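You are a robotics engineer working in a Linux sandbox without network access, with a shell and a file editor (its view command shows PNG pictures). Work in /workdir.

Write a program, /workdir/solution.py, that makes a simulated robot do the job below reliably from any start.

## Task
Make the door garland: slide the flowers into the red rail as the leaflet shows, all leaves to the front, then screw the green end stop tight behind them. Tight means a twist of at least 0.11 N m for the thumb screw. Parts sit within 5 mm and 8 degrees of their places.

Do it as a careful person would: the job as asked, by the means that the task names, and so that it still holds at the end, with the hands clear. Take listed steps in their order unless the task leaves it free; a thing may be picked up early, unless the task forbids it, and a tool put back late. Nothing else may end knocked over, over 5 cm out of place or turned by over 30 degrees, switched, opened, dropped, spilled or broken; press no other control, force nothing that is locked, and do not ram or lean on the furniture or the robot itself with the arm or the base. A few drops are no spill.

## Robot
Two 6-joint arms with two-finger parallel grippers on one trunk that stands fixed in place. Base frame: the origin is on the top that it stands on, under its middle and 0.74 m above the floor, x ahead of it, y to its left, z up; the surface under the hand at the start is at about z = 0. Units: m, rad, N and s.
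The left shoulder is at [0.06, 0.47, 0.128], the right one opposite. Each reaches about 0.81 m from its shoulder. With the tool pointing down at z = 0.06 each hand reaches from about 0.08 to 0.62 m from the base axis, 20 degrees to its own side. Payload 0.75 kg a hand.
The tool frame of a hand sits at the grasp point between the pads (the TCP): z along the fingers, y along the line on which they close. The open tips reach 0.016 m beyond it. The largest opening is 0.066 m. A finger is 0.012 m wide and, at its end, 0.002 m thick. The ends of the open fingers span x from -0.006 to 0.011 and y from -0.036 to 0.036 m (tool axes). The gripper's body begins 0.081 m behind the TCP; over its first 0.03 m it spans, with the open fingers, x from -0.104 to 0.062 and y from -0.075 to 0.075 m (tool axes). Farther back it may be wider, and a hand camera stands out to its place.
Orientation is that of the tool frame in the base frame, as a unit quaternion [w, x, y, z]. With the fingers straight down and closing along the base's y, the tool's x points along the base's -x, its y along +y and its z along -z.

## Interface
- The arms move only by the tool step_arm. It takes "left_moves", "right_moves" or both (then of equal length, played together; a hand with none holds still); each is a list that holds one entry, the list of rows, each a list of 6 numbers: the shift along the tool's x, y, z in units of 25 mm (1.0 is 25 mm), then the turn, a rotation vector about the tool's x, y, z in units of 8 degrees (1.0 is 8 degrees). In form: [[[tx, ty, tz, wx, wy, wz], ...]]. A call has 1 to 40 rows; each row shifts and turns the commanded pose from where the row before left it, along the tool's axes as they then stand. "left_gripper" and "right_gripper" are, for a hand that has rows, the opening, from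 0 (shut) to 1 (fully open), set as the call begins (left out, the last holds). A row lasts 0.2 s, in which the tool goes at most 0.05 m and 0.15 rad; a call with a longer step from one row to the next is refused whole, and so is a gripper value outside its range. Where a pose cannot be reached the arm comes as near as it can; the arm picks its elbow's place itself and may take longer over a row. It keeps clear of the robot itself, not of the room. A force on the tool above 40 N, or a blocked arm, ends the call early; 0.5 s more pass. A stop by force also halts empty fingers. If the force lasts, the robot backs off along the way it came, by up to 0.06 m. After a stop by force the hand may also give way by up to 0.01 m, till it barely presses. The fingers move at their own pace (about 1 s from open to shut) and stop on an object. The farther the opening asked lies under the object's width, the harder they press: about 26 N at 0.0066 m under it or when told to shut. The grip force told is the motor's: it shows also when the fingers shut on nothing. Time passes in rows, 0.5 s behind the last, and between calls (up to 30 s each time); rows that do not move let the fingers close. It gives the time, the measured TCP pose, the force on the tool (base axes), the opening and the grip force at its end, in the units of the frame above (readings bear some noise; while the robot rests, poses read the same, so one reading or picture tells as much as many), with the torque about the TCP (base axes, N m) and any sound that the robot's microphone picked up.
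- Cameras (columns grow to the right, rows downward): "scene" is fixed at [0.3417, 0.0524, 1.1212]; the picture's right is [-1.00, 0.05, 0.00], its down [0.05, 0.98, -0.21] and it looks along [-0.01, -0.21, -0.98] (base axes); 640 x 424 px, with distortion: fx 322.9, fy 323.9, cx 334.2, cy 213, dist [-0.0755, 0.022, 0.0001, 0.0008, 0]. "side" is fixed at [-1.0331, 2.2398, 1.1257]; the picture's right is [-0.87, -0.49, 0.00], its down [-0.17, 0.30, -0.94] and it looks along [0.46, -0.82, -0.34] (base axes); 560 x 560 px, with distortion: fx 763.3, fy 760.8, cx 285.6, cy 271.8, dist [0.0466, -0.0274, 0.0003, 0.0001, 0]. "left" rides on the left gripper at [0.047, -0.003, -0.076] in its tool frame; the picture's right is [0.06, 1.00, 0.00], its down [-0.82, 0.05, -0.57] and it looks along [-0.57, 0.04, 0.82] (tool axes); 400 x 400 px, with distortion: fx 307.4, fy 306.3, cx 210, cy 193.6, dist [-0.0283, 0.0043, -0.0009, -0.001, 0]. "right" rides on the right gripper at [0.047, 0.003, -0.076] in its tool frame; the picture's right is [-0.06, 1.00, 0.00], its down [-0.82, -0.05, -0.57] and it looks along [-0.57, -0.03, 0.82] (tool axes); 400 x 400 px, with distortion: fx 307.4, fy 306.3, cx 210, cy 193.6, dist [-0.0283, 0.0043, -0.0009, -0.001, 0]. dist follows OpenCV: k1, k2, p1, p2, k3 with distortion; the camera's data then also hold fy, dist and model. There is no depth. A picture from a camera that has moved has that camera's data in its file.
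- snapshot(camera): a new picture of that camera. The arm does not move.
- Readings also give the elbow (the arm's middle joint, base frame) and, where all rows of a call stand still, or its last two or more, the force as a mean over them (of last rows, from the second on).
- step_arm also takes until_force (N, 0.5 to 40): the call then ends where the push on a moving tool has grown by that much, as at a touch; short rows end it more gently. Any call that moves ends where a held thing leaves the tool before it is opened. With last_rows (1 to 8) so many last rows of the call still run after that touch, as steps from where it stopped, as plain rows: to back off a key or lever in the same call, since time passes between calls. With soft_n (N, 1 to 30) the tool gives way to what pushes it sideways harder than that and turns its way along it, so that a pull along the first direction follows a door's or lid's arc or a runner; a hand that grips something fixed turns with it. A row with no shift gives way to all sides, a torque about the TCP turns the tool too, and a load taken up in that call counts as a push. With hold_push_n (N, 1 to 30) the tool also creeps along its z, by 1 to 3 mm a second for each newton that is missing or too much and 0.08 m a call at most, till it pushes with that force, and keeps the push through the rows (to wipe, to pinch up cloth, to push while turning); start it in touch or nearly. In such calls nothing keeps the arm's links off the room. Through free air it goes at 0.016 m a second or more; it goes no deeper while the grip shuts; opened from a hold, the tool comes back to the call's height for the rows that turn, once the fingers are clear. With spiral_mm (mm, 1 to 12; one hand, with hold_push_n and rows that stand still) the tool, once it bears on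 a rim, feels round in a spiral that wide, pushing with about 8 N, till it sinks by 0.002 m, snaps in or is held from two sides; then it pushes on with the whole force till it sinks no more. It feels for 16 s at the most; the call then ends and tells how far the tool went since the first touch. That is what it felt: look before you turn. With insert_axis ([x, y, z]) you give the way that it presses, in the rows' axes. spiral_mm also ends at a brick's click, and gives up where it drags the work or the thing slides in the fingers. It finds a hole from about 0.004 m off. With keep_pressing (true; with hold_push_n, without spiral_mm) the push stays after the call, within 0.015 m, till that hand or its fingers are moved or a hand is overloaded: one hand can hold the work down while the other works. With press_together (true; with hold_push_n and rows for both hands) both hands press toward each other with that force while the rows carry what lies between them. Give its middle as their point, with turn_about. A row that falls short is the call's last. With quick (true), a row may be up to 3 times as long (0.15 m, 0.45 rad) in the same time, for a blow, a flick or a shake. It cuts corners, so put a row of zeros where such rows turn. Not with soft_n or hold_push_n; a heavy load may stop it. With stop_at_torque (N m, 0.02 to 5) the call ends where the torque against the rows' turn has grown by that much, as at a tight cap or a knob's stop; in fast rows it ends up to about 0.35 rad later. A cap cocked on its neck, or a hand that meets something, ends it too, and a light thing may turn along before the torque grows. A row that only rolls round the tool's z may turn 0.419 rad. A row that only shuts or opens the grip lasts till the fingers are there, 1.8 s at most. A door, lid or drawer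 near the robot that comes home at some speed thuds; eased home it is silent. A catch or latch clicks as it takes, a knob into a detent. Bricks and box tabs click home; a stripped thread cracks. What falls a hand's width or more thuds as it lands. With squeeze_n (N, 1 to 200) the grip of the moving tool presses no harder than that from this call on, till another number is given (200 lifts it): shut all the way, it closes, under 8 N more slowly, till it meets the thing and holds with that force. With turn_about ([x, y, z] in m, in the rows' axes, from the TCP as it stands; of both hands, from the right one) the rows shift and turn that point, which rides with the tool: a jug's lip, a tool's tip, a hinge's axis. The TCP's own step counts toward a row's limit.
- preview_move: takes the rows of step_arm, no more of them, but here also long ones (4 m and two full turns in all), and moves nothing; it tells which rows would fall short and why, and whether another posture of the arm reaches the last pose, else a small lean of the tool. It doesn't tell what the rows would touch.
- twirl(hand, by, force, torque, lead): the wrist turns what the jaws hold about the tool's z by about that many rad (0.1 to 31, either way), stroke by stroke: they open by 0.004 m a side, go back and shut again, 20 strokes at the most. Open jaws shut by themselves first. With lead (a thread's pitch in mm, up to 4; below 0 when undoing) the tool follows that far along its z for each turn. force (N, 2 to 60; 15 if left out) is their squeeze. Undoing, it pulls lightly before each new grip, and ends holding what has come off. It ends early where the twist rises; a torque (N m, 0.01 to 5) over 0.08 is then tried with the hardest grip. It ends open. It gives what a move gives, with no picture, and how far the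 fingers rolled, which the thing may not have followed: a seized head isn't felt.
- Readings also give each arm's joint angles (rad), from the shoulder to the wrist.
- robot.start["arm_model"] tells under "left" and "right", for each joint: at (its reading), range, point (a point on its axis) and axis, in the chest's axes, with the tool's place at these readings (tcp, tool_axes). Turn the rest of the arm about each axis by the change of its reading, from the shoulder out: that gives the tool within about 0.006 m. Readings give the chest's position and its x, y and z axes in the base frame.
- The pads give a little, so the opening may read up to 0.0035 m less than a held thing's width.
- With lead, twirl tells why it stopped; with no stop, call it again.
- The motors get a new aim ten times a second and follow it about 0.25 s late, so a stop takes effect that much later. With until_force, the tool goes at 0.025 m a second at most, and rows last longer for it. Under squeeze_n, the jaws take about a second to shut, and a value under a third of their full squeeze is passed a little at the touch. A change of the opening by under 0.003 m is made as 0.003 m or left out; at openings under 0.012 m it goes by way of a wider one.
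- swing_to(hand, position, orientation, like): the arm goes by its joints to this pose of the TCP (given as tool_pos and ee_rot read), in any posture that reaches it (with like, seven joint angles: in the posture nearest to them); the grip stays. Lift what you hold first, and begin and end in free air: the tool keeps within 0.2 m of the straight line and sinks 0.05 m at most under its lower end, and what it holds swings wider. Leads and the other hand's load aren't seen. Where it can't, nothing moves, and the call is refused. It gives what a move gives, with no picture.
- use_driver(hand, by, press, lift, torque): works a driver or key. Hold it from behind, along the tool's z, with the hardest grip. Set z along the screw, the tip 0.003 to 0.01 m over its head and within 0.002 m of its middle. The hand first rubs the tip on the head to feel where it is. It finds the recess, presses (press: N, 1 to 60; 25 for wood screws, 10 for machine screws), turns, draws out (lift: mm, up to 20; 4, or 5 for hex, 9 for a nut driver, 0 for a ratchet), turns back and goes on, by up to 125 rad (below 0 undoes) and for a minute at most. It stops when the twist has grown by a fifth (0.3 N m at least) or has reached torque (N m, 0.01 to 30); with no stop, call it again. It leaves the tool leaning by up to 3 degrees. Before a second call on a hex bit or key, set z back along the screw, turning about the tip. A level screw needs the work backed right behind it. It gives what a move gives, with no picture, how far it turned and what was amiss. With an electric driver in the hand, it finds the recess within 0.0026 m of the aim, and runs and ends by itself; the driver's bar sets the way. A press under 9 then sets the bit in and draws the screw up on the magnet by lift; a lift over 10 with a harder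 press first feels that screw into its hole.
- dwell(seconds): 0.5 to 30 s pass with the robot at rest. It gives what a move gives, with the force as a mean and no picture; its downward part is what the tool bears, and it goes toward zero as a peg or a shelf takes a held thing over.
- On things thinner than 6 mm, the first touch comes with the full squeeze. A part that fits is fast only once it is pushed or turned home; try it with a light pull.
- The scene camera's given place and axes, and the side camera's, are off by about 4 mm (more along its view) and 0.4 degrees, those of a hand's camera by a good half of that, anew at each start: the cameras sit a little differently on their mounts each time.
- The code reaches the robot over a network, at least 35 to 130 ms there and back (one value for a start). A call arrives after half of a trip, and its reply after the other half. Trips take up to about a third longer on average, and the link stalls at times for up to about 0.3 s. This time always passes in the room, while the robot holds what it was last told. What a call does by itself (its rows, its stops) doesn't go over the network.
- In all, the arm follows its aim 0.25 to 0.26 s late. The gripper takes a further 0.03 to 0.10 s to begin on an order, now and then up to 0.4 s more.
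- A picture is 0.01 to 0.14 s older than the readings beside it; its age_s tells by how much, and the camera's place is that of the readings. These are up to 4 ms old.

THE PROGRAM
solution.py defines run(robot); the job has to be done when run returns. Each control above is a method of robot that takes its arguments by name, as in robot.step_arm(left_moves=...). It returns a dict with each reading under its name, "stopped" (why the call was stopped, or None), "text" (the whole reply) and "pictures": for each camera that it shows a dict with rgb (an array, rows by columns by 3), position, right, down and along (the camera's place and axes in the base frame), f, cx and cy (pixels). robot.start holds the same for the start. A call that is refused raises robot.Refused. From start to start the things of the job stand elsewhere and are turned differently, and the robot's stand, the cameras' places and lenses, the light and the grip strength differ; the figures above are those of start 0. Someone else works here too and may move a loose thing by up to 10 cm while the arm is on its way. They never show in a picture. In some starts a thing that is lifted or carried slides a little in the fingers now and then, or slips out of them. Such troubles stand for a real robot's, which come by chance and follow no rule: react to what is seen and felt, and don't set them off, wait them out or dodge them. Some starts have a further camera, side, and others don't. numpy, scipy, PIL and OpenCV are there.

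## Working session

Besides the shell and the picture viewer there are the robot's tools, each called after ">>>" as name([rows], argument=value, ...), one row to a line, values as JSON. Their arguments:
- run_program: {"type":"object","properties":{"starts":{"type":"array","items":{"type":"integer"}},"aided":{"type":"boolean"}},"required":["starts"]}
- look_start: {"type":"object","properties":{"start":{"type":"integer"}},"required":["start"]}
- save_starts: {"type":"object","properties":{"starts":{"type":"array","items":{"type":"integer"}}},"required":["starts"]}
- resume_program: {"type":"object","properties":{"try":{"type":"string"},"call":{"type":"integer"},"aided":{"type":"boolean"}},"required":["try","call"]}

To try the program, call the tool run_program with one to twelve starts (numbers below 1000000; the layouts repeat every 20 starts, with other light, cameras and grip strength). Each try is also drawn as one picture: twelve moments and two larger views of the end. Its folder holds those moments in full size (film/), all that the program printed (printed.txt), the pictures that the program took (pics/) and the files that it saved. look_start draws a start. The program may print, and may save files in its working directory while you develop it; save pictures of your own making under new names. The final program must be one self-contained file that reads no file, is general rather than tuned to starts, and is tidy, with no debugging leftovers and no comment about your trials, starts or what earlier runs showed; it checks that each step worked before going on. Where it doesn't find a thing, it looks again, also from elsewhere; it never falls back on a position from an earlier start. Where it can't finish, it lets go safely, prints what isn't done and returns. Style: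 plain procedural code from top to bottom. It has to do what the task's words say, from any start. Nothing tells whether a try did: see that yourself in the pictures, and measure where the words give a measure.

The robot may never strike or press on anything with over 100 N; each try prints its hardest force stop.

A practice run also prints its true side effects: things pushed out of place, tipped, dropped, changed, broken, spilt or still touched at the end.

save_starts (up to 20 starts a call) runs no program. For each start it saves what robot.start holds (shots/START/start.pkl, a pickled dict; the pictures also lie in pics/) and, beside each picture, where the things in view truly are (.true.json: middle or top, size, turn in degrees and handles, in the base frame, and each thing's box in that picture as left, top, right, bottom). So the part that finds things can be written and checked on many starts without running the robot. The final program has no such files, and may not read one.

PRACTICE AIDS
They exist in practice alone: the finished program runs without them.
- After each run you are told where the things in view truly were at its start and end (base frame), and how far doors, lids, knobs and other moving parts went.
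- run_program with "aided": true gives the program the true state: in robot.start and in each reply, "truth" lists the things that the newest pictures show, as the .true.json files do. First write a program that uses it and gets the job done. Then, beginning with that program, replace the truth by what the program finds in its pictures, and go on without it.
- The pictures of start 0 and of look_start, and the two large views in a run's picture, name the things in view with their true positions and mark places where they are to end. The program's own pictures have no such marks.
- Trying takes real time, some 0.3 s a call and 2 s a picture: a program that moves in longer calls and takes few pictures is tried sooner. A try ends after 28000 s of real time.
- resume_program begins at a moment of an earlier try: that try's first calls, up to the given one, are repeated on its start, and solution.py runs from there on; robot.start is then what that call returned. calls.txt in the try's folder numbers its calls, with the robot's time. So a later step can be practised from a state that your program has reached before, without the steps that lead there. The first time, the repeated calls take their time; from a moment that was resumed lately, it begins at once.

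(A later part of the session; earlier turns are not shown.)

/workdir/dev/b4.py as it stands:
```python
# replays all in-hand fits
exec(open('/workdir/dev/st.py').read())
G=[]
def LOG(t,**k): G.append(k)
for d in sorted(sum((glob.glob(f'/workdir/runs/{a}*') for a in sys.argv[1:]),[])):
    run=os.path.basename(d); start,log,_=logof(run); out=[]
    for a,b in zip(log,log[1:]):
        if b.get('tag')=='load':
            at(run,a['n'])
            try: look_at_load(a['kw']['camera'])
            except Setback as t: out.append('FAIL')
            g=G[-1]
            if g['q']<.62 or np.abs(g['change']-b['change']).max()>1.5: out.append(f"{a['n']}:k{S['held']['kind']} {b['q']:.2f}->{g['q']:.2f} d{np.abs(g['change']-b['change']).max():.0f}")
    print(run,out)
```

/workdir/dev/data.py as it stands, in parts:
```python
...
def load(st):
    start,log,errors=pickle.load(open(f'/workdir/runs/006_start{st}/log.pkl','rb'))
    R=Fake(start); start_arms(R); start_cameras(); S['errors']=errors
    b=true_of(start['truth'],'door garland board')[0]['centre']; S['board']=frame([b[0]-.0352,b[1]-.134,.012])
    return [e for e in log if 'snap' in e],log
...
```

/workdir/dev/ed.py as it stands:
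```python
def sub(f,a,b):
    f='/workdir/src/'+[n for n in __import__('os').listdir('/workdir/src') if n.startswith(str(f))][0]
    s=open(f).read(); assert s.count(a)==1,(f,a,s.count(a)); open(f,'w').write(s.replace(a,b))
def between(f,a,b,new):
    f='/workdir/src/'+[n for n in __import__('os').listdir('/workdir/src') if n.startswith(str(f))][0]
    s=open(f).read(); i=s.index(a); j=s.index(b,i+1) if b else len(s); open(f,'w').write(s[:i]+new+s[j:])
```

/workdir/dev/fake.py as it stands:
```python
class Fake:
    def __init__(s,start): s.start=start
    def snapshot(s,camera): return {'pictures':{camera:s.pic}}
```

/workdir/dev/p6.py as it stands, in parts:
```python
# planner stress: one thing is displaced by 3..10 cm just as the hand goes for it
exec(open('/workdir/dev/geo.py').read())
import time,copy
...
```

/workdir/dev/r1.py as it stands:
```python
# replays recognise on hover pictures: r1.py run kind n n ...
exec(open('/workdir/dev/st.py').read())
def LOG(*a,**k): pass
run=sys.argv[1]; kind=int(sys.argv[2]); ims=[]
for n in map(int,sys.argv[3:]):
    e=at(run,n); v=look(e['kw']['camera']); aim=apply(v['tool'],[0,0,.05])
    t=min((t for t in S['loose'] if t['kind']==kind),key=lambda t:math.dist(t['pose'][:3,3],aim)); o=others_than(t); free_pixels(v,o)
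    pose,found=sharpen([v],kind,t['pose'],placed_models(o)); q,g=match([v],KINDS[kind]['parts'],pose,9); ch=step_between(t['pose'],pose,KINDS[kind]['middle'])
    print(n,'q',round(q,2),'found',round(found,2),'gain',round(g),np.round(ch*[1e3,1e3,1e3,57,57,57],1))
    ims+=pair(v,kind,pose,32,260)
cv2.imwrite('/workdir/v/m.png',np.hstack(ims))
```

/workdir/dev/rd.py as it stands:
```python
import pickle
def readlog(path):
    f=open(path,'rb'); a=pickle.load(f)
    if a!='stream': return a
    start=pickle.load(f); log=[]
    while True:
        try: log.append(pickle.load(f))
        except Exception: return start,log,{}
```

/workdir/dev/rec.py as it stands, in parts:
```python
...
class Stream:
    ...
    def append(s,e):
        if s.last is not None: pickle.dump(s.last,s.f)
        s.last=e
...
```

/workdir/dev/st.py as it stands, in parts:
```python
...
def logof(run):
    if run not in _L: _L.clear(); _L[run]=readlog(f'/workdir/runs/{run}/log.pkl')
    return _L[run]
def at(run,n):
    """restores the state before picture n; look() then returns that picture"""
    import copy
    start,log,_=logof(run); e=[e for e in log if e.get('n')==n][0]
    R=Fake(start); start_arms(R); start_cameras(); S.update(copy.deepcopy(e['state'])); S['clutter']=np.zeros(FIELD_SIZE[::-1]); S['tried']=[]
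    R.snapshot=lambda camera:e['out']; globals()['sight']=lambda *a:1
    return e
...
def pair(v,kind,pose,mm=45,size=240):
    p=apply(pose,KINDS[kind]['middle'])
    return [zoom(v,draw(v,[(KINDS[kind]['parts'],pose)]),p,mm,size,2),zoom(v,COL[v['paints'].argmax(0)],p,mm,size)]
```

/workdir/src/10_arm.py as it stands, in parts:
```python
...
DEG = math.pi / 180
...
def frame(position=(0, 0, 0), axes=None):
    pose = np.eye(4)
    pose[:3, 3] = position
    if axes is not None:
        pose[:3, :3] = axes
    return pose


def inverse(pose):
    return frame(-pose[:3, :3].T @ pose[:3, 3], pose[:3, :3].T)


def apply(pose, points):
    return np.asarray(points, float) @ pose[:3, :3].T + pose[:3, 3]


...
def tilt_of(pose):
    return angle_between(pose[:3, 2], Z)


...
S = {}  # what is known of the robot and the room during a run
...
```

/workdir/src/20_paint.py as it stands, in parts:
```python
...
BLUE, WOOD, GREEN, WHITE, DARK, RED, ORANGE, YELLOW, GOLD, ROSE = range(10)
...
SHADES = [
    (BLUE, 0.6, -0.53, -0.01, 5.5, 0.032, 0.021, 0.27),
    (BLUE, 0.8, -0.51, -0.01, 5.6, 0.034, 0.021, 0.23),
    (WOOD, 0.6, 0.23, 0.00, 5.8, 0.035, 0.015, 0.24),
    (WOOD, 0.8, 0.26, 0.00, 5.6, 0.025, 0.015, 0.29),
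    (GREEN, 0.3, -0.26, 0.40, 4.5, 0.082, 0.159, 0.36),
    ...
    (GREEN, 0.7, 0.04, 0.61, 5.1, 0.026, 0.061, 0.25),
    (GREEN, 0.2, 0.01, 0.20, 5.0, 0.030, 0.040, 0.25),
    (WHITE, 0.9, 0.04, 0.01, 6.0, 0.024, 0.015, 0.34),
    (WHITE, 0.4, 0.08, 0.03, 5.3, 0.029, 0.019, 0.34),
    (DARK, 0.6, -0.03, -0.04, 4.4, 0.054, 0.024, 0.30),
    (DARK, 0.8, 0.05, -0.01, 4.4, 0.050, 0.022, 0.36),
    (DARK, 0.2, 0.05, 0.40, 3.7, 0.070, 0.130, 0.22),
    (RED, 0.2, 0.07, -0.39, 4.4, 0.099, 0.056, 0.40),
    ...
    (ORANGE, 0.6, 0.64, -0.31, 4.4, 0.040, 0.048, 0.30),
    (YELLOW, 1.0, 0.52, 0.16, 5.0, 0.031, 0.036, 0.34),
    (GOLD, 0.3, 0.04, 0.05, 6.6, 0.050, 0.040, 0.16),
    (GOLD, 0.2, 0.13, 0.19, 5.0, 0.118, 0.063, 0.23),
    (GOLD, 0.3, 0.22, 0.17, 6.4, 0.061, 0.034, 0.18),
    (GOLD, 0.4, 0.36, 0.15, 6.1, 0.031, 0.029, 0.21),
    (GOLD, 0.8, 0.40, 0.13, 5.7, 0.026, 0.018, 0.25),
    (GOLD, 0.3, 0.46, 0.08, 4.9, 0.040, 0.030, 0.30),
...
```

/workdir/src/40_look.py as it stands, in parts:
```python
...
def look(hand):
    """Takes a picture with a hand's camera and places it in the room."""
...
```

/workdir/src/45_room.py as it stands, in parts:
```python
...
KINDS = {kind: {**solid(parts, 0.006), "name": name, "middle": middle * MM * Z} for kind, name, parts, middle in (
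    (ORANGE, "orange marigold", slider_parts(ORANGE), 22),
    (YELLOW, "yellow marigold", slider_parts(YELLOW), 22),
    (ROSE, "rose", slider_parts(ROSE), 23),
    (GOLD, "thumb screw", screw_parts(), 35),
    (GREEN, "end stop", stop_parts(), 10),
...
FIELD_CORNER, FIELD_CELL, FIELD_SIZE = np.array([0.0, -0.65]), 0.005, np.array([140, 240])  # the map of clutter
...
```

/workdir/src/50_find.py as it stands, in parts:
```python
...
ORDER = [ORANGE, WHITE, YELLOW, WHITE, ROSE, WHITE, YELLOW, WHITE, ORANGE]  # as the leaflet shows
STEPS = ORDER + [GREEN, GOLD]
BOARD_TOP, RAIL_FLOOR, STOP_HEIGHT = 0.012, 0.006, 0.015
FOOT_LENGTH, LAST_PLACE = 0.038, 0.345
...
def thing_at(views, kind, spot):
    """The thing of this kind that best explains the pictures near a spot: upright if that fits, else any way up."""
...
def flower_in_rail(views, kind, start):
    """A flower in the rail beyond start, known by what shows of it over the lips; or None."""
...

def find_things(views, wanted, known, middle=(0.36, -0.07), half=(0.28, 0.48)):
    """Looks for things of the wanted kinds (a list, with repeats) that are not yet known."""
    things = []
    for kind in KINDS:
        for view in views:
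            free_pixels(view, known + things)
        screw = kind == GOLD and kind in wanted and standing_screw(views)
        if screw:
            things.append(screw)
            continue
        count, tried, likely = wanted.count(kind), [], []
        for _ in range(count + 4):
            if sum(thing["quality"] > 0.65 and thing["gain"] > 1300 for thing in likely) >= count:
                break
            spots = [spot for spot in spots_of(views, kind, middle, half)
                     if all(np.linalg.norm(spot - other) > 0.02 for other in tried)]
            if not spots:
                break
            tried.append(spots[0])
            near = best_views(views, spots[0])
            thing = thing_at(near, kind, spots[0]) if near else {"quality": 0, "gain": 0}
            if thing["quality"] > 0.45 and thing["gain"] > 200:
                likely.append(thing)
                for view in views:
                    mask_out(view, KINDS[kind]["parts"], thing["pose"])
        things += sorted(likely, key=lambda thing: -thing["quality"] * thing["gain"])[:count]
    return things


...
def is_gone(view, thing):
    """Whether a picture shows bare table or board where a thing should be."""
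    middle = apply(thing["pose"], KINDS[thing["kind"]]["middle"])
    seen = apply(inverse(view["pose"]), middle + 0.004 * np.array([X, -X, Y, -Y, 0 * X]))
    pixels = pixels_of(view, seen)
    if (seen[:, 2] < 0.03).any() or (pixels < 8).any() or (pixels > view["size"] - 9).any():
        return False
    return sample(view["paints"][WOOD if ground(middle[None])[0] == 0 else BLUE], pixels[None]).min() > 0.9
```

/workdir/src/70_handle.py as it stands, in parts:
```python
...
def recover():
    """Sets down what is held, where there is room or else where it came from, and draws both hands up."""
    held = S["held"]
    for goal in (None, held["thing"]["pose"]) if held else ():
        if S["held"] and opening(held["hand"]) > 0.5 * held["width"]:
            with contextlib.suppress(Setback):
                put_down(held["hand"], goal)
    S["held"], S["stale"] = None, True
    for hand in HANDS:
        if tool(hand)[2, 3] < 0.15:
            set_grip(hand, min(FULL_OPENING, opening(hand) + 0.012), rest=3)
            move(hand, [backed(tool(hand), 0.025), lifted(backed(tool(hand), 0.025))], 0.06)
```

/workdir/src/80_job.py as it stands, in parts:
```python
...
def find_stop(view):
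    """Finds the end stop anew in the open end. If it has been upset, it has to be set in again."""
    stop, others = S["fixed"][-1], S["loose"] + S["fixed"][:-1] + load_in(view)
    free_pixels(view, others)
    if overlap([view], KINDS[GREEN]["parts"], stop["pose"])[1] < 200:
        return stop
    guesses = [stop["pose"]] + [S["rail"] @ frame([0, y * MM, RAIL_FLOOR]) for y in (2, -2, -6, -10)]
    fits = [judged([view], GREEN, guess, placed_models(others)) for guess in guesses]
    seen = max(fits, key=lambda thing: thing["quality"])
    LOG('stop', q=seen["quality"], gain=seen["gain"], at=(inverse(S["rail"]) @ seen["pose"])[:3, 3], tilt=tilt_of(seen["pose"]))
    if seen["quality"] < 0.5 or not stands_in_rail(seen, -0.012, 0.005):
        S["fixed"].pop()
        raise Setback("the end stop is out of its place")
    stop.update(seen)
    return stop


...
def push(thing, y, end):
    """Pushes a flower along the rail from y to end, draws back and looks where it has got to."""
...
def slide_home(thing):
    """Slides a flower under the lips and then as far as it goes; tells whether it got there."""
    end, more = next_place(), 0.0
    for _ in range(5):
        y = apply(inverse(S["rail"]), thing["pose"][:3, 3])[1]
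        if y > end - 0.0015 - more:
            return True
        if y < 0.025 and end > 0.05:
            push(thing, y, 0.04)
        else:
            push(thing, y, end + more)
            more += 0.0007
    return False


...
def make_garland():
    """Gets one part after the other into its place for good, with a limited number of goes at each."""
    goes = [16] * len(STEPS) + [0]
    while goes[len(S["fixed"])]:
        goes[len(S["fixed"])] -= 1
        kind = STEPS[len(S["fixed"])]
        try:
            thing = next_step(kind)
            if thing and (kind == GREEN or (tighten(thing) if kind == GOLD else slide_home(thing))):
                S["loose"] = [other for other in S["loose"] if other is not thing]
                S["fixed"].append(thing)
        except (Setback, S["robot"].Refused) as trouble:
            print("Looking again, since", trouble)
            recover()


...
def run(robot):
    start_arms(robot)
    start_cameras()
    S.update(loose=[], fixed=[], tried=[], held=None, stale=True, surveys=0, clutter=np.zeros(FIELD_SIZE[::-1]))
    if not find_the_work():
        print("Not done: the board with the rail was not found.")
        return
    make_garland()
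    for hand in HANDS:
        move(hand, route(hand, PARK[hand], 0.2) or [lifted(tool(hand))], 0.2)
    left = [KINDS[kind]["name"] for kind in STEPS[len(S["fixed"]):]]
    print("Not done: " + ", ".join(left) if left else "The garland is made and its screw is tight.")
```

```bash
cd /workdir && cat > dev/c2.py <<'E'
exec(open('/workdir/dev/geo.py').read())
D=np.vstack([np.load(f) for f in sorted(glob.glob('/tmp/px/*.npy'))])
NAMES='BLUE WOOD GREEN WHITE DARK RED ORANGE YELLOW GOLD ROSE'.split()
def chances(sh,SH):
    c=np.zeros((10,len(sh)))
    for paint,w,*n in SH:
        off=1+(((sh-n[:3])/n[3:])**2).sum(1)/7
        c[paint]=np.maximum(c[paint],(w/math.prod(n[3:]))**.6/off**3)
    return c/c.max(0)
def report(SH):
    C=chances(D[:,:3],SH); own=C[D[:,3].astype(int),np.arange(len(D))]
    for p in range(10):
        s=''
        for tip in (0,1):
            m=(D[:,3]==p)&(D[:,4]==tip)
            if m.sum(): s+=f" | n{m.sum():7d} own {own[m].mean():.3f} "+' '.join(f"{NAMES[k][:3]}{C[k][m].mean():.2f}" for k in range(10) if k!=p and C[k][m].mean()>.04)
        if s: print(f"{NAMES[p]:7}",s)
    return own
if __name__=='__main__':
  own=report(SHADES)
  for p in (WOOD,GREEN,WHITE,ORANGE,YELLOW,ROSE,GOLD):
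    m=(D[:,3]==p)&(own<.5)&((D[:,4]==1)|(p==ROSE)); x=D[m,:3]*[1,1,.12]
    if len(x)<30: continue
    _,lab,_=cv2.kmeans(x.astype(np.float32),4,None,(3,30,1e-4),5,cv2.KMEANS_PP_CENTERS)
    for k in range(4):
        y=D[m,:3][lab[:,0]==k]
        if len(y)>.1*len(x): print(NAMES[p],len(y),y.mean(0).round(2),y.std(0).round(3))
E
python dev/c2.py
```

```text
BLUE     | n  86233 own 0.989  | n   3004 own 1.000 
WOOD     | n  16091 own 0.985  | n   7893 own 0.991 
GREEN    | n 192860 own 0.974 GOL0.06 | n  10482 own 0.669 DAR0.26 GOL0.28
WHITE    | n 152946 own 0.894 WOO0.08 DAR0.12 GOL0.11 | n  12529 own 0.800 WOO0.23 DAR0.07 GOL0.38
DARK     | n   1971 own 0.893 WOO0.05 GRE0.17 WHI0.05 RED0.11 ROS0.08
ORANGE   | n  53418 own 0.967 ROS0.08 | n   2688 own 0.928 ROS0.17
YELLOW   | n  52321 own 0.861 GOL0.48 | n   8280 own 0.836 ORA0.05 GOL0.58
GOLD     | n  20656 own 0.969 GRE0.06 YEL0.10 | n   5482 own 0.960 YEL0.16
ROSE     | n  25209 own 0.967 RED0.11
WOOD 43 [0.27 0.1  4.6 ] [0.039 0.049 0.275]
WOOD 10 [-0.42  0.01  5.65] [0.113 0.02  0.136]
WOOD 23 [0.13 0.02 5.  ] [0.062 0.05  0.348]
GREEN 2038 [0.24 0.26 4.54] [0.053 0.059 0.424]
GREEN 1136 [0.17 0.45 4.07] [0.058 0.053 0.257]
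WHITE 570 [0.28 0.04 4.67] [0.032 0.036 0.285]
WHITE 936 [0.18 0.01 5.74] [0.047 0.015 0.35 ]
WHITE 1101 [0.22 0.1  5.02] [0.032 0.039 0.247]
ORANGE 33 [ 0.63 -0.49  3.8 ] [0.034 0.033 0.14 ]
ORANGE 83 [ 0.5  -0.35  3.52] [0.025 0.028 0.151]
ORANGE 84 [ 0.56 -0.42  3.55] [0.025 0.027 0.127]
YELLOW 601 [0.47 0.04 4.27] [0.03  0.029 0.246]
YELLOW 247 [0.45 0.09 4.98] [0.034 0.028 0.346]
YELLOW 117 [ 0.53 -0.1   4.07] [0.058 0.036 0.405]
ROSE 356 [ 0.09 -0.09  2.81] [0.082 0.056 0.402]
ROSE 327 [ 0.57 -0.24  4.02] [0.039 0.096 0.19 ]
ROSE 131 [ 0.37 -0.46  4.47] [0.159 0.07  0.411]
GOLD 90 [0.49 0.14 5.14] [0.028 0.025 0.268]
GOLD 78 [0.24 0.01 5.65] [0.041 0.019 0.347]
GOLD 29 [0.   0.22 4.72] [0.055 0.078 0.221]
```

```bash
cd /workdir && cat > dev/c3.py <<'E'
__name__='x'
exec(open('/workdir/dev/c2.py').read())
for add in ([(YELLOW,0.4,0.48,0.06,4.4,0.032,0.040,0.28),(GREEN,0.5,0.17,0.45,4.1,0.060,0.060,0.28),(GREEN,0.4,0.24,0.27,4.5,0.050,0.060,0.40),(WHITE,0.2,0.22,0.09,5.0,0.040,0.040,0.30),(ORANGE,0.15,0.55,-0.38,3.6,0.040,0.045,0.20)],
 [(YELLOW,0.6,0.48,0.06,4.4,0.032,0.045,0.28),(GREEN,0.5,0.17,0.45,4.1,0.060,0.060,0.28),(GREEN,0.5,0.24,0.27,4.5,0.050,0.060,0.40),(WHITE,0.2,0.22,0.10,5.0,0.035,0.035,0.28),(WHITE,0.15,0.15,0.01,5.7,0.035,0.015,0.35),(ORANGE,0.15,0.55,-0.38,3.6,0.040,0.045,0.20)]):
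    report(SHADES+add); print()
E
python dev/c3.py
```

```text
BLUE     | n  86233 own 0.989  | n   3004 own 1.000 
WOOD     | n  16091 own 0.984  | n   7893 own 0.988 WHI0.05
GREEN    | n 192860 own 0.980 GOL0.05 | n  10482 own 0.949 DAR0.08 GOL0.11
WHITE    | n 152946 own 0.910 WOO0.07 DAR0.11 GOL0.10 | n  12529 own 0.910 WOO0.19 DAR0.05 GOL0.30
DARK     | n   1971 own 0.856 WOO0.05 GRE0.41 WHI0.10 RED0.11 ROS0.08
ORANGE   | n  53418 own 0.978 ROS0.07 | n   2688 own 0.983 ROS0.11
YELLOW   | n  52321 own 0.967 GOL0.28 | n   8280 own 0.971 GOL0.31
GOLD     | n  20656 own 0.892 GRE0.38 WHI0.20 YEL0.12 | n   5482 own 0.927 GRE0.07 WHI0.09 YEL0.17
ROSE     | n  25209 own 0.957 RED0.10 ORA0.10

BLUE     | n  86233 own 0.989  | n   3004 own 1.000 
WOOD     | n  16091 own 0.984 WHI0.06 | n   7893 own 0.984 WHI0.09
GREEN    | n 192860 own 0.980 GOL0.05 | n  10482 own 0.950 DAR0.08 GOL0.10
WHITE    | n 152946 own 0.909 WOO0.06 DAR0.11 GOL0.10 | n  12529 own 0.942 WOO0.16 DAR0.05 GOL0.30
DARK     | n   1971 own 0.848 WOO0.05 GRE0.43 WHI0.08 RED0.11 ROS0.08
ORANGE   | n  53418 own 0.977 ROS0.07 | n   2688 own 0.983 ROS0.11
YELLOW   | n  52321 own 0.971 GOL0.26 | n   8280 own 0.975 GOL0.28
GOLD     | n  20656 own 0.874 GRE0.40 WHI0.19 YEL0.13 | n   5482 own 0.924 GRE0.08 WHI0.08 YEL0.18
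ROSE     | n  25209 own 0.957 RED0.10 ORA0.10
```

```bash
cd /workdir && cat > dev/c3.py <<'E'
__name__='x'
exec(open('/workdir/dev/c2.py').read())
m=(D[:,3]==GOLD)&(D[:,4]==0); x=D[m,:3]*[1,1,.12]
_,lab,_=cv2.kmeans(x.astype(np.float32),5,None,(3,30,1e-4),5,cv2.KMEANS_PP_CENTERS)
for k in range(5): y=D[m,:3][lab[:,0]==k]; print(len(y),y.mean(0).round(2),y.std(0).round(3))
for add in ([(YELLOW,0.4,0.48,0.06,4.4,0.032,0.040,0.28),(GREEN,0.5,0.17,0.45,4.1,0.060,0.060,0.28),(GREEN,0.25,0.25,0.29,4.4,0.045,0.050,0.33),(WHITE,0.12,0.22,0.09,5.0,0.035,0.030,0.30),(WHITE,0.1,0.15,0.01,5.7,0.035,0.015,0.35),(ORANGE,0.15,0.55,-0.38,3.6,0.040,0.045,0.20)],
 [(YELLOW,0.4,0.48,0.06,4.4,0.032,0.040,0.28),(GREEN,0.5,0.17,0.45,4.1,0.060,0.060,0.28),(GREEN,0.3,0.25,0.29,4.4,0.045,0.050,0.33),(WHITE,0.15,0.22,0.09,5.0,0.035,0.030,0.30),(WHITE,0.1,0.15,0.01,5.7,0.035,0.015,0.35),(ORANGE,0.15,0.55,-0.38,3.6,0.040,0.045,0.20),(GOLD,0.15,0.20,0.20,5.0,0.06,0.04,0.22)]):
    report(SHADES+add); print()
E
python dev/c3.py | grep -v "^BLUE\|^DARK\|^ORANGE\|^ROSE"
```

```text
5298 [0.3  0.15 5.15] [0.033 0.042 0.242]
3860 [0.45 0.07 5.22] [0.032 0.036 0.26 ]
3615 [0.22 0.22 4.99] [0.034 0.035 0.19 ]
1939 [0.11 0.26 4.89] [0.06  0.066 0.211]
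5944 [0.39 0.12 5.33] [0.028 0.026 0.267]
WOOD     | n  16091 own 0.984 WHI0.05 | n   7893 own 0.986 WHI0.08
GREEN    | n 192860 own 0.980 GOL0.05 | n  10482 own 0.935 DAR0.08 GOL0.13
WHITE    | n 152946 own 0.908 WOO0.07 DAR0.11 GOL0.10 | n  12529 own 0.935 WOO0.18 DAR0.05 GOL0.31
YELLOW   | n  52321 own 0.967 GOL0.28 | n   8280 own 0.971 GOL0.31
GOLD     | n  20656 own 0.932 GRE0.22 WHI0.11 YEL0.12 | n   5482 own 0.939 GRE0.05 WHI0.07 YEL0.18

WOOD     | n  16091 own 0.984 WHI0.05 | n   7893 own 0.986 WHI0.08
GREEN    | n 192860 own 0.980 GOL0.05 | n  10482 own 0.930 DAR0.08 GOL0.13
WHITE    | n 152946 own 0.909 WOO0.07 DAR0.11 GOL0.10 | n  12529 own 0.936 WOO0.17 DAR0.05 GOL0.31
YELLOW   | n  52321 own 0.967 GOL0.28 | n   8280 own 0.971 GOL0.31
GOLD     | n  20656 own 0.934 GRE0.19 WHI0.11 YEL0.12 | n   5482 own 0.938 GRE0.05 WHI0.07 YEL0.17
```

```bash
cd /workdir && python - <<'E'
exec(open('dev/ed.py').read())
sub('20','''    (GREEN, 0.2, 0.01, 0.20, 5.0, 0.030, 0.040, 0.25),
''','''    (GREEN, 0.2, 0.01, 0.20, 5.0, 0.030, 0.040, 0.25),
    (GREEN, 0.5, 0.17, 0.45, 4.1, 0.060, 0.060, 0.28),
    (GREEN, 0.3, 0.25, 0.29, 4.4, 0.045, 0.050, 0.33),
''')
sub('20','''    (WHITE, 0.4, 0.08, 0.03, 5.3, 0.029, 0.019, 0.34),
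''','''    (WHITE, 0.4, 0.08, 0.03, 5.3, 0.029, 0.019, 0.34),
    (WHITE, 0.1, 0.15, 0.01, 5.7, 0.035, 0.015, 0.35),
    (WHITE, 0.1, 0.22, 0.09, 5.0, 0.035, 0.030, 0.30),
''')
sub('20','''    (YELLOW, 1.0, 0.52, 0.16, 5.0, 0.031, 0.036, 0.34),
''','''    (ORANGE, 0.1, 0.55, -0.38, 3.6, 0.040, 0.045, 0.20),
    (YELLOW, 1.0, 0.52, 0.16, 5.0, 0.031, 0.036, 0.34),
    (YELLOW, 0.4, 0.48, 0.06, 4.4, 0.032, 0.040, 0.28),
''')
sub('20','''    (GOLD, 0.4, 0.36, 0.15, 6.1, 0.031, 0.029, 0.21),
''','''    (GOLD, 0.2, 0.26, 0.18, 5.1, 0.050, 0.045, 0.22),
    (GOLD, 0.4, 0.36, 0.15, 6.1, 0.031, 0.029, 0.21),
''')
E
python dev/c2.py | head -8 | cut -c1-130; python dev/r1.py 021_start250019 7 397 401 813; python dev/r1.py 021_start119 7 380 384 389
cat > /tmp/g.py <<'E'
exec(open('/workdir/dev/st.py').read())
def LOG(*a,**k): print(a,{n:np.round(v,3) for n,v in k.items()})
s,log,_=logof('021_start99'); e=[e for e in log if e.get('n',0)>522 and 'state' in e][0]; t=e['state']['fixed'][6]
print('ghost',(inverse(e['state']['rail'])@t['pose'])[:3,3],t.get('quality'),t.get('gain'))
s,log,_=logof('021_start250019'); e=at('021_start250019',817)
S['loose']=[]; S['fixed']=[{'kind':k,'pose':S['rail']@frame([0,LAST_PLACE-.0376*i,RAIL_FLOOR])} for i,k in enumerate(ORDER)]+[{'kind':GREEN,'pose':S['rail']@frame([0,-.001,RAIL_FLOOR])}]
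J=json.load(open('/workdir/runs/020_start250019/pics/854_right.json')); P=dict(e['out']['pictures']['right']); P.update({k:J[k] for k in J if k in P}); print([k for k in J if k not in P])
P['rgb']=cv2.imread('/workdir/runs/020_start250019/pics/854_right.png')[...,::-1]
S['robot'].snapshot=lambda camera:{'pictures':{'right':P}}; S['reply']=dict(S['reply'],right_gripper_width=.024)
v=look('right'); st=S['fixed'][-1]
for SH in (list(SHADES),[s for s in SHADES if s[2:4] not in((.17,.45),(.25,.29),(.26,.18))]):
    SHADES[:]=SH; v=look('right'); S['fixed'][9:]=[dict(st)]
    try: find_stop(v)
    except Setback as x: print(x)
cv2.imwrite('/workdir/v/m.png',np.hstack(pair(v,GREEN,st['pose'],32,300)))
E
python /tmp/g.py
```

```text
BLUE     | n  86233 own 0.989  | n   3004 own 1.000 
WOOD     | n  16091 own 0.984 WHI0.05 | n   7893 own 0.986 WHI0.08
GREEN    | n 192860 own 0.980 GOL0.05 | n  10482 own 0.932 DAR0.08 GOL0.13
WHITE    | n 152946 own 0.907 WOO0.07 DAR0.11 GOL0.10 | n  12529 own 0.930 WOO0.18 DAR0.05 GOL0.32
DARK     | n   1971 own 0.883 WOO0.05 GRE0.33 WHI0.09 RED0.11 ROS0.08
ORANGE   | n  53418 own 0.976 ROS0.08 | n   2688 own 0.979 ROS0.12
YELLOW   | n  52321 own 0.967 GOL0.28 | n   8280 own 0.971 GOL0.31
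GOLD     | n  20656 own 0.939 GRE0.17 WHI0.06 YEL0.12 | n   5482 own 0.946 GRE0.04 WHI0.05 YEL0.17
397 q 0.87 found 0.93 gain 2407 [-1.   0.1 -0.3  0.3  0.8  0.3]
401 q 0.68 found 0.75 gain 1015 [-0.6  0.1 -0.2 -0.2  0.5  0.3]
813 q 0.71 found 0.77 gain 950 [ 0.5  0.   0.3 -1.8 -0.   0.9]
380 q 0.9 found 0.91 gain 2616 [-0.  -0.2 -1.9 -0.8  2.5  0.3]
384 q 0.63 found 0.73 gain 940 [ 1.  -0.5 -0.6 -1.6  2.1  0.4]
389 q 0.59 found 0.69 gain 924 [ 0.1  0.2  0.  -0.9  0.1  0.9]Traceback (most recent call last):
  File "/tmp/g.py", line 3, in <module>
    s,log,_=logof('021_start99'); e=[e for e in log if e.get('n',0)>522 and 'state' in e][0]; t=e['state']['fixed'][6]
                                                                                                ~~~~~~~~~~^^^^^^^^^
TypeError: 'NoneType' object is not subscriptable
```

View /workdir/v/m.png

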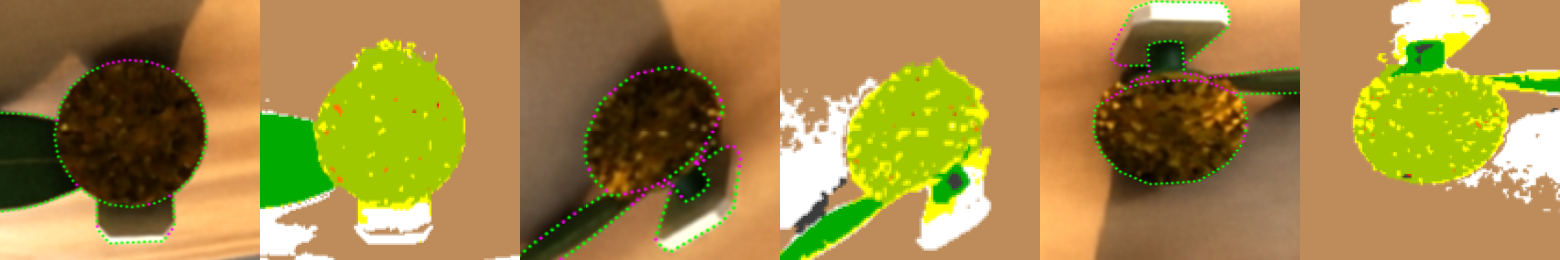

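```bash
cd /workdir && python - <<'E'
exec(open('dev/ed.py').read())
sub('20','''    (WHITE, 0.1, 0.15, 0.01, 5.7, 0.035, 0.015, 0.35),
''','')
E
python dev/r1.py 021_start119 7 380 384 389; sed -i "s/and 'state' in e\]/and e.get('state')]/" /tmp/g.py; python /tmp/g.py; cat dev/b3.py
```

```text
380 q 0.9 found 0.91 gain 2599 [-0.1 -0.2 -1.9 -0.8  2.6  0.3]
384 q 0.64 found 0.71 gain 932 [ 1.  -0.6 -0.6 -1.9  2.2  0.4]
389 q 0.58 found 0.68 gain 906 [ 0.1  0.3 -0.1 -1.3  0.3  1. ]
ghost [0.001 0.27  0.009] 0.6261194029850746 277.90317946749354
[]
('stop',) {'q': np.float64(0.699), 'gain': np.float64(1069.75), 'at': array([ 0.001, -0.001,  0.006]), 'tilt': np.float64(0.0)}
('stop',) {'q': np.float64(0.488), 'gain': np.float64(743.784), 'at': array([ 0.001, -0.001,  0.006]), 'tilt': np.float64(0.0)}
the end stop is out of its place
# regression of the survey finder on recorded full runs
exec(open('/workdir/dev/st.py').read())
import time
def LOG(*a,**k): pass
for d in sorted(sum((glob.glob(f'/workdir/runs/{a}*') for a in sys.argv[1:]),[])):
    run=os.path.basename(d); start,log,_=logof(run); P=[e for e in log if e['call']=='snapshot']
    E=[e for e in P if e['kw']['camera']!='scene' and not e['state']['loose'] and e['n']<34]; i=[k for k,e in enumerate(P) if e['n']>E[-1]['n']][0]
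    V=[]
    for e in E:
        at(run,e['n']); S['errors']=P[i]['state']['errors']; V.append(look(e['kw']['camera']))
    at(run,P[i]['n']); old=S['loose']; S['loose']=[]
    t0=time.time(); things=find_things(V,STEPS,[]); t0=time.time()-t0; out=[]
    TT=[t for e in E for t in e['out']['truth'] if 'slider' in t['name'] or 'stop' in t['name'] or 'screw' in t['name']]
    cs=[apply(th['pose'],{GOLD:[0,0,.0245],GREEN:[0,0,.0075],WHITE:[0,0,.016]}.get(th['kind'],[-.0335,0,.017])) for th in things]
    ts=[min(TT,key=lambda t:np.linalg.norm(c-t['centre'])) for c in cs]; off=np.median([c-t['centre'] for c,t in zip(cs,ts)],0)
    for th,c,t in zip(things,cs,ts):
        dt=tilt_of(th['pose'])/DEG-t['tilt']; dd=np.linalg.norm(c-t['centre']-off)*1e3
        if abs(dt)>6 or dd>6 or th.get('quality',1)<.65: out.append(f"{th['kind']}:d{dd:.0f} t{t['tilt']}{dt:+.0f} q{th.get('quality',1):.2f}")
    print(run,f'{t0:.0f}s',len(things),np.round(off*1e3),out)
```

View /workdir/v/m.png

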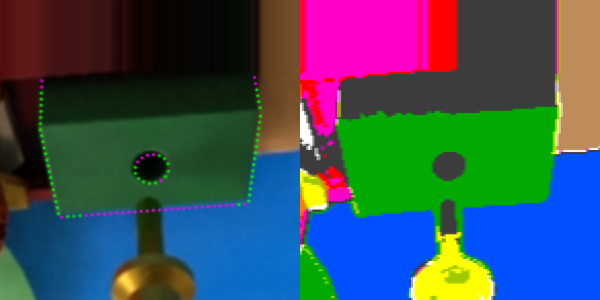

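```bash
cd /workdir && grep -n 'KINDS\[thing\["kind"\]\]\["middle"\])' src/*.py | cut -c1-150; python - <<'E'
exec(open('dev/ed.py').read())
sub('50','''def find_things(views, wanted''','''def middle_of(thing):
    return apply(thing["pose"], KINDS[thing["kind"]]["middle"])


def is_credible(thing, known):
    """Whether a find suits the pictures and is more than the fringe of a known thing.
    When several looks have led nowhere, a poorer match will do."""
    return (thing["quality"] > (0.45 if S["setbacks"] < 4 else 0.25) and thing["gain"] > 200
            and all(math.dist(middle_of(thing), middle_of(other)) > 0.015 for other in known))


def find_things(views, wanted''')
sub('50','''            thing = thing_at(near, kind, spots[0]) if near else {"quality": 0, "gain": 0}
            if thing["quality"] > 0.45 and thing["gain"] > 200:
''','''            thing = thing_at(near, kind, spots[0]) if near else None
            if thing and is_credible(thing, known + things + likely):
''')
sub('50','''    middle = apply(thing["pose"], KINDS[thing["kind"]]["middle"])
    seen =''','''    middle = middle_of(thing)
    seen =''')
sub('70','''    middle = apply(thing["pose"], KINDS[thing["kind"]]["middle"])
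''','''    middle = middle_of(thing)
''')
sub('70','''    S["held"], S["stale"] = None, True
''','''    S.update(held=None, stale=True, setbacks=S["setbacks"] + 1)
''')
sub('80','''                S["fixed"].append(thing)
''','''                S["fixed"].append(thing)
                S["setbacks"] = 0
''')
sub('80','''    S.update(loose=[], fixed=[], tried=[], held=None, stale=True, surveys=0, clutter=np.zeros(FIELD_SIZE[::-1]))
''','''    S.update(loose=[], fixed=[], tried=[], held=None, stale=True, surveys=0, setbacks=0)
    S["clutter"] = np.zeros(FIELD_SIZE[::-1])
''')
sub('80','''        if y > end - 0.0015 - more:
''','''        if more and y > end - 0.0015 - more:
''')
sub('80','''            push(thing, y, end + more)
''','''            push(thing, min(y, end), end + more)
''')
sub('80','''tells whether it got there."""''','''tells whether it was seen to get there."""''')
sub('80','''seen["quality"] < 0.5 or not stands''','''seen["quality"] < 0.35 or not stands''')
E
sed -i "s/S\['tried'\]=\[\]$/S['tried']=[]; S['setbacks']=0/" dev/st.py; grep -n setbacks dev/st.py dev/rec.py dev/t_full.py | cut -c1-80; cat dev/t_full.py | head -20
(OMP_NUM_THREADS=1 python dev/b3.py 018_start4 > /tmp/a.txt 2>&1 &) ; OMP_NUM_THREADS=1 timeout 560 python dev/b3.py 018_start5 021 > /tmp/b.txt 2>&1; sleep 10; cat /tmp/a.txt /tmp/b.txt
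```

```text
src/50_find.py:263:    middle = apply(thing["pose"], KINDS[thing["kind"]]["middle"])
src/70_handle.py:105:    middle = apply(thing["pose"], KINDS[thing["kind"]]["middle"])
src/70_handle.py:124:    change = step_between(thing["pose"], seen["pose"], KINDS[thing["kind"]]["middle"])
dev/st.py:13:    R=Fake(start); start_arms(R); start_cameras(); S.update(copy.de
_run=run
def run(robot):
    try: _run(Rec(robot))
    finally: SAVE()
018_start41 6s 11 [-5.  2.  0.] []
018_start42 7s 11 [ 6. -1.  0.] []
018_start43 4s 11 [-1.  3.  0.] []
018_start44 4s 11 [3. 6. 0.] []
018_start45 6s 11 [-4.  8.  0.] ['7:d3 t21-13 q0.84']
018_start46 6s 11 [4. 5. 0.] []
018_start47 4s 11 [10. -6.  0.] ['6:d3 t22-10 q0.87']
018_start48 5s 11 [-2.  1.  0.] []
018_start49 7s 11 [-5. -3.  0.] []
018_start50 4s 11 [0. 3. 0.] []
018_start51 11s 11 [9. 9. 0.] []
018_start52 5s 11 [-9.  9.  0.] []
021_start101 6s 11 [-5.  4.  0.] []
021_start119 7s 11 [-5.  4.  0.] []
021_start250019 8s 11 [9. 2. 0.] []
021_start79 7s 11 [-1. -7.  0.] []
021_start81 7s 11 [7. 0. 0.] []
021_start99 7s 11 [-0. -2.  0.] []
```

```bash
cd /workdir && cat > dev/b5.py <<'E'
# replays later surveys: b5.py run first last ...
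exec(open('/workdir/dev/st.py').read())
def LOG(t,**k):
    if t=='inrail': print('  inrail q %.2f'%k['q'],end=' ')
run=sys.argv[1]; start,log,_=logof(run); a=list(map(int,sys.argv[2:]))
for lo,hi in zip(a[::2],a[1::2]):
    E=[e for e in log if e['call']=='snapshot' and e['kw']['camera']!='scene' and lo<e['n']<=hi and not e['state']['loose']]; V=[]
    for e in E: at(run,e['n']); V.append(look(e['kw']['camera']))
    wanted=STEPS[len(S['fixed']):]; flower_in_rail(V,wanted[0],.014)
    T=find_things(V,wanted,S['fixed'])
    print(lo,len(V),len(wanted),[(t['kind'],np.round(middle_of(t)[:2],3).tolist(),round(tilt_of(t['pose'])/DEG),round(float(t.get('quality',1)),2)) for t in T if t['kind']==wanted[0]],len(T))
E
python dev/b5.py 021_start250019 403 434 434 463 463 492 550 579 & python dev/b5.py 021_start99 421 452 489 521 > /tmp/a.txt; wait; cat /tmp/a.txt; timeout 400 python dev/b4.py 018_start4 2>&1 | cut -c1-200 | tail -12
```

```text
  inrail q -0.91 403 13 5 [(7, [0.174, -0.164], 97, 0.74)] 5
  inrail q -0.97 434 13 5 [(7, [0.174, -0.164], 97, 0.74)] 5
  inrail q -0.90 463 13 5 [(7, [0.174, -0.164], 98, 0.75)] 5
  inrail q -0.91 550 13 5 [(7, [0.174, -0.164], 98, 0.76)] 5
  inrail q -0.94 421 13 5 [(7, [0.156, -0.149], 97, 0.66)] 5
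  inrail q -0.92 489 13 5 [(7, [0.156, -0.148], 97, 0.72)] 5
018_start41 []
018_start42 []
018_start43 []
018_start44 []
018_start45 []
018_start46 []
018_start47 []
018_start48 []
018_start49 []
```

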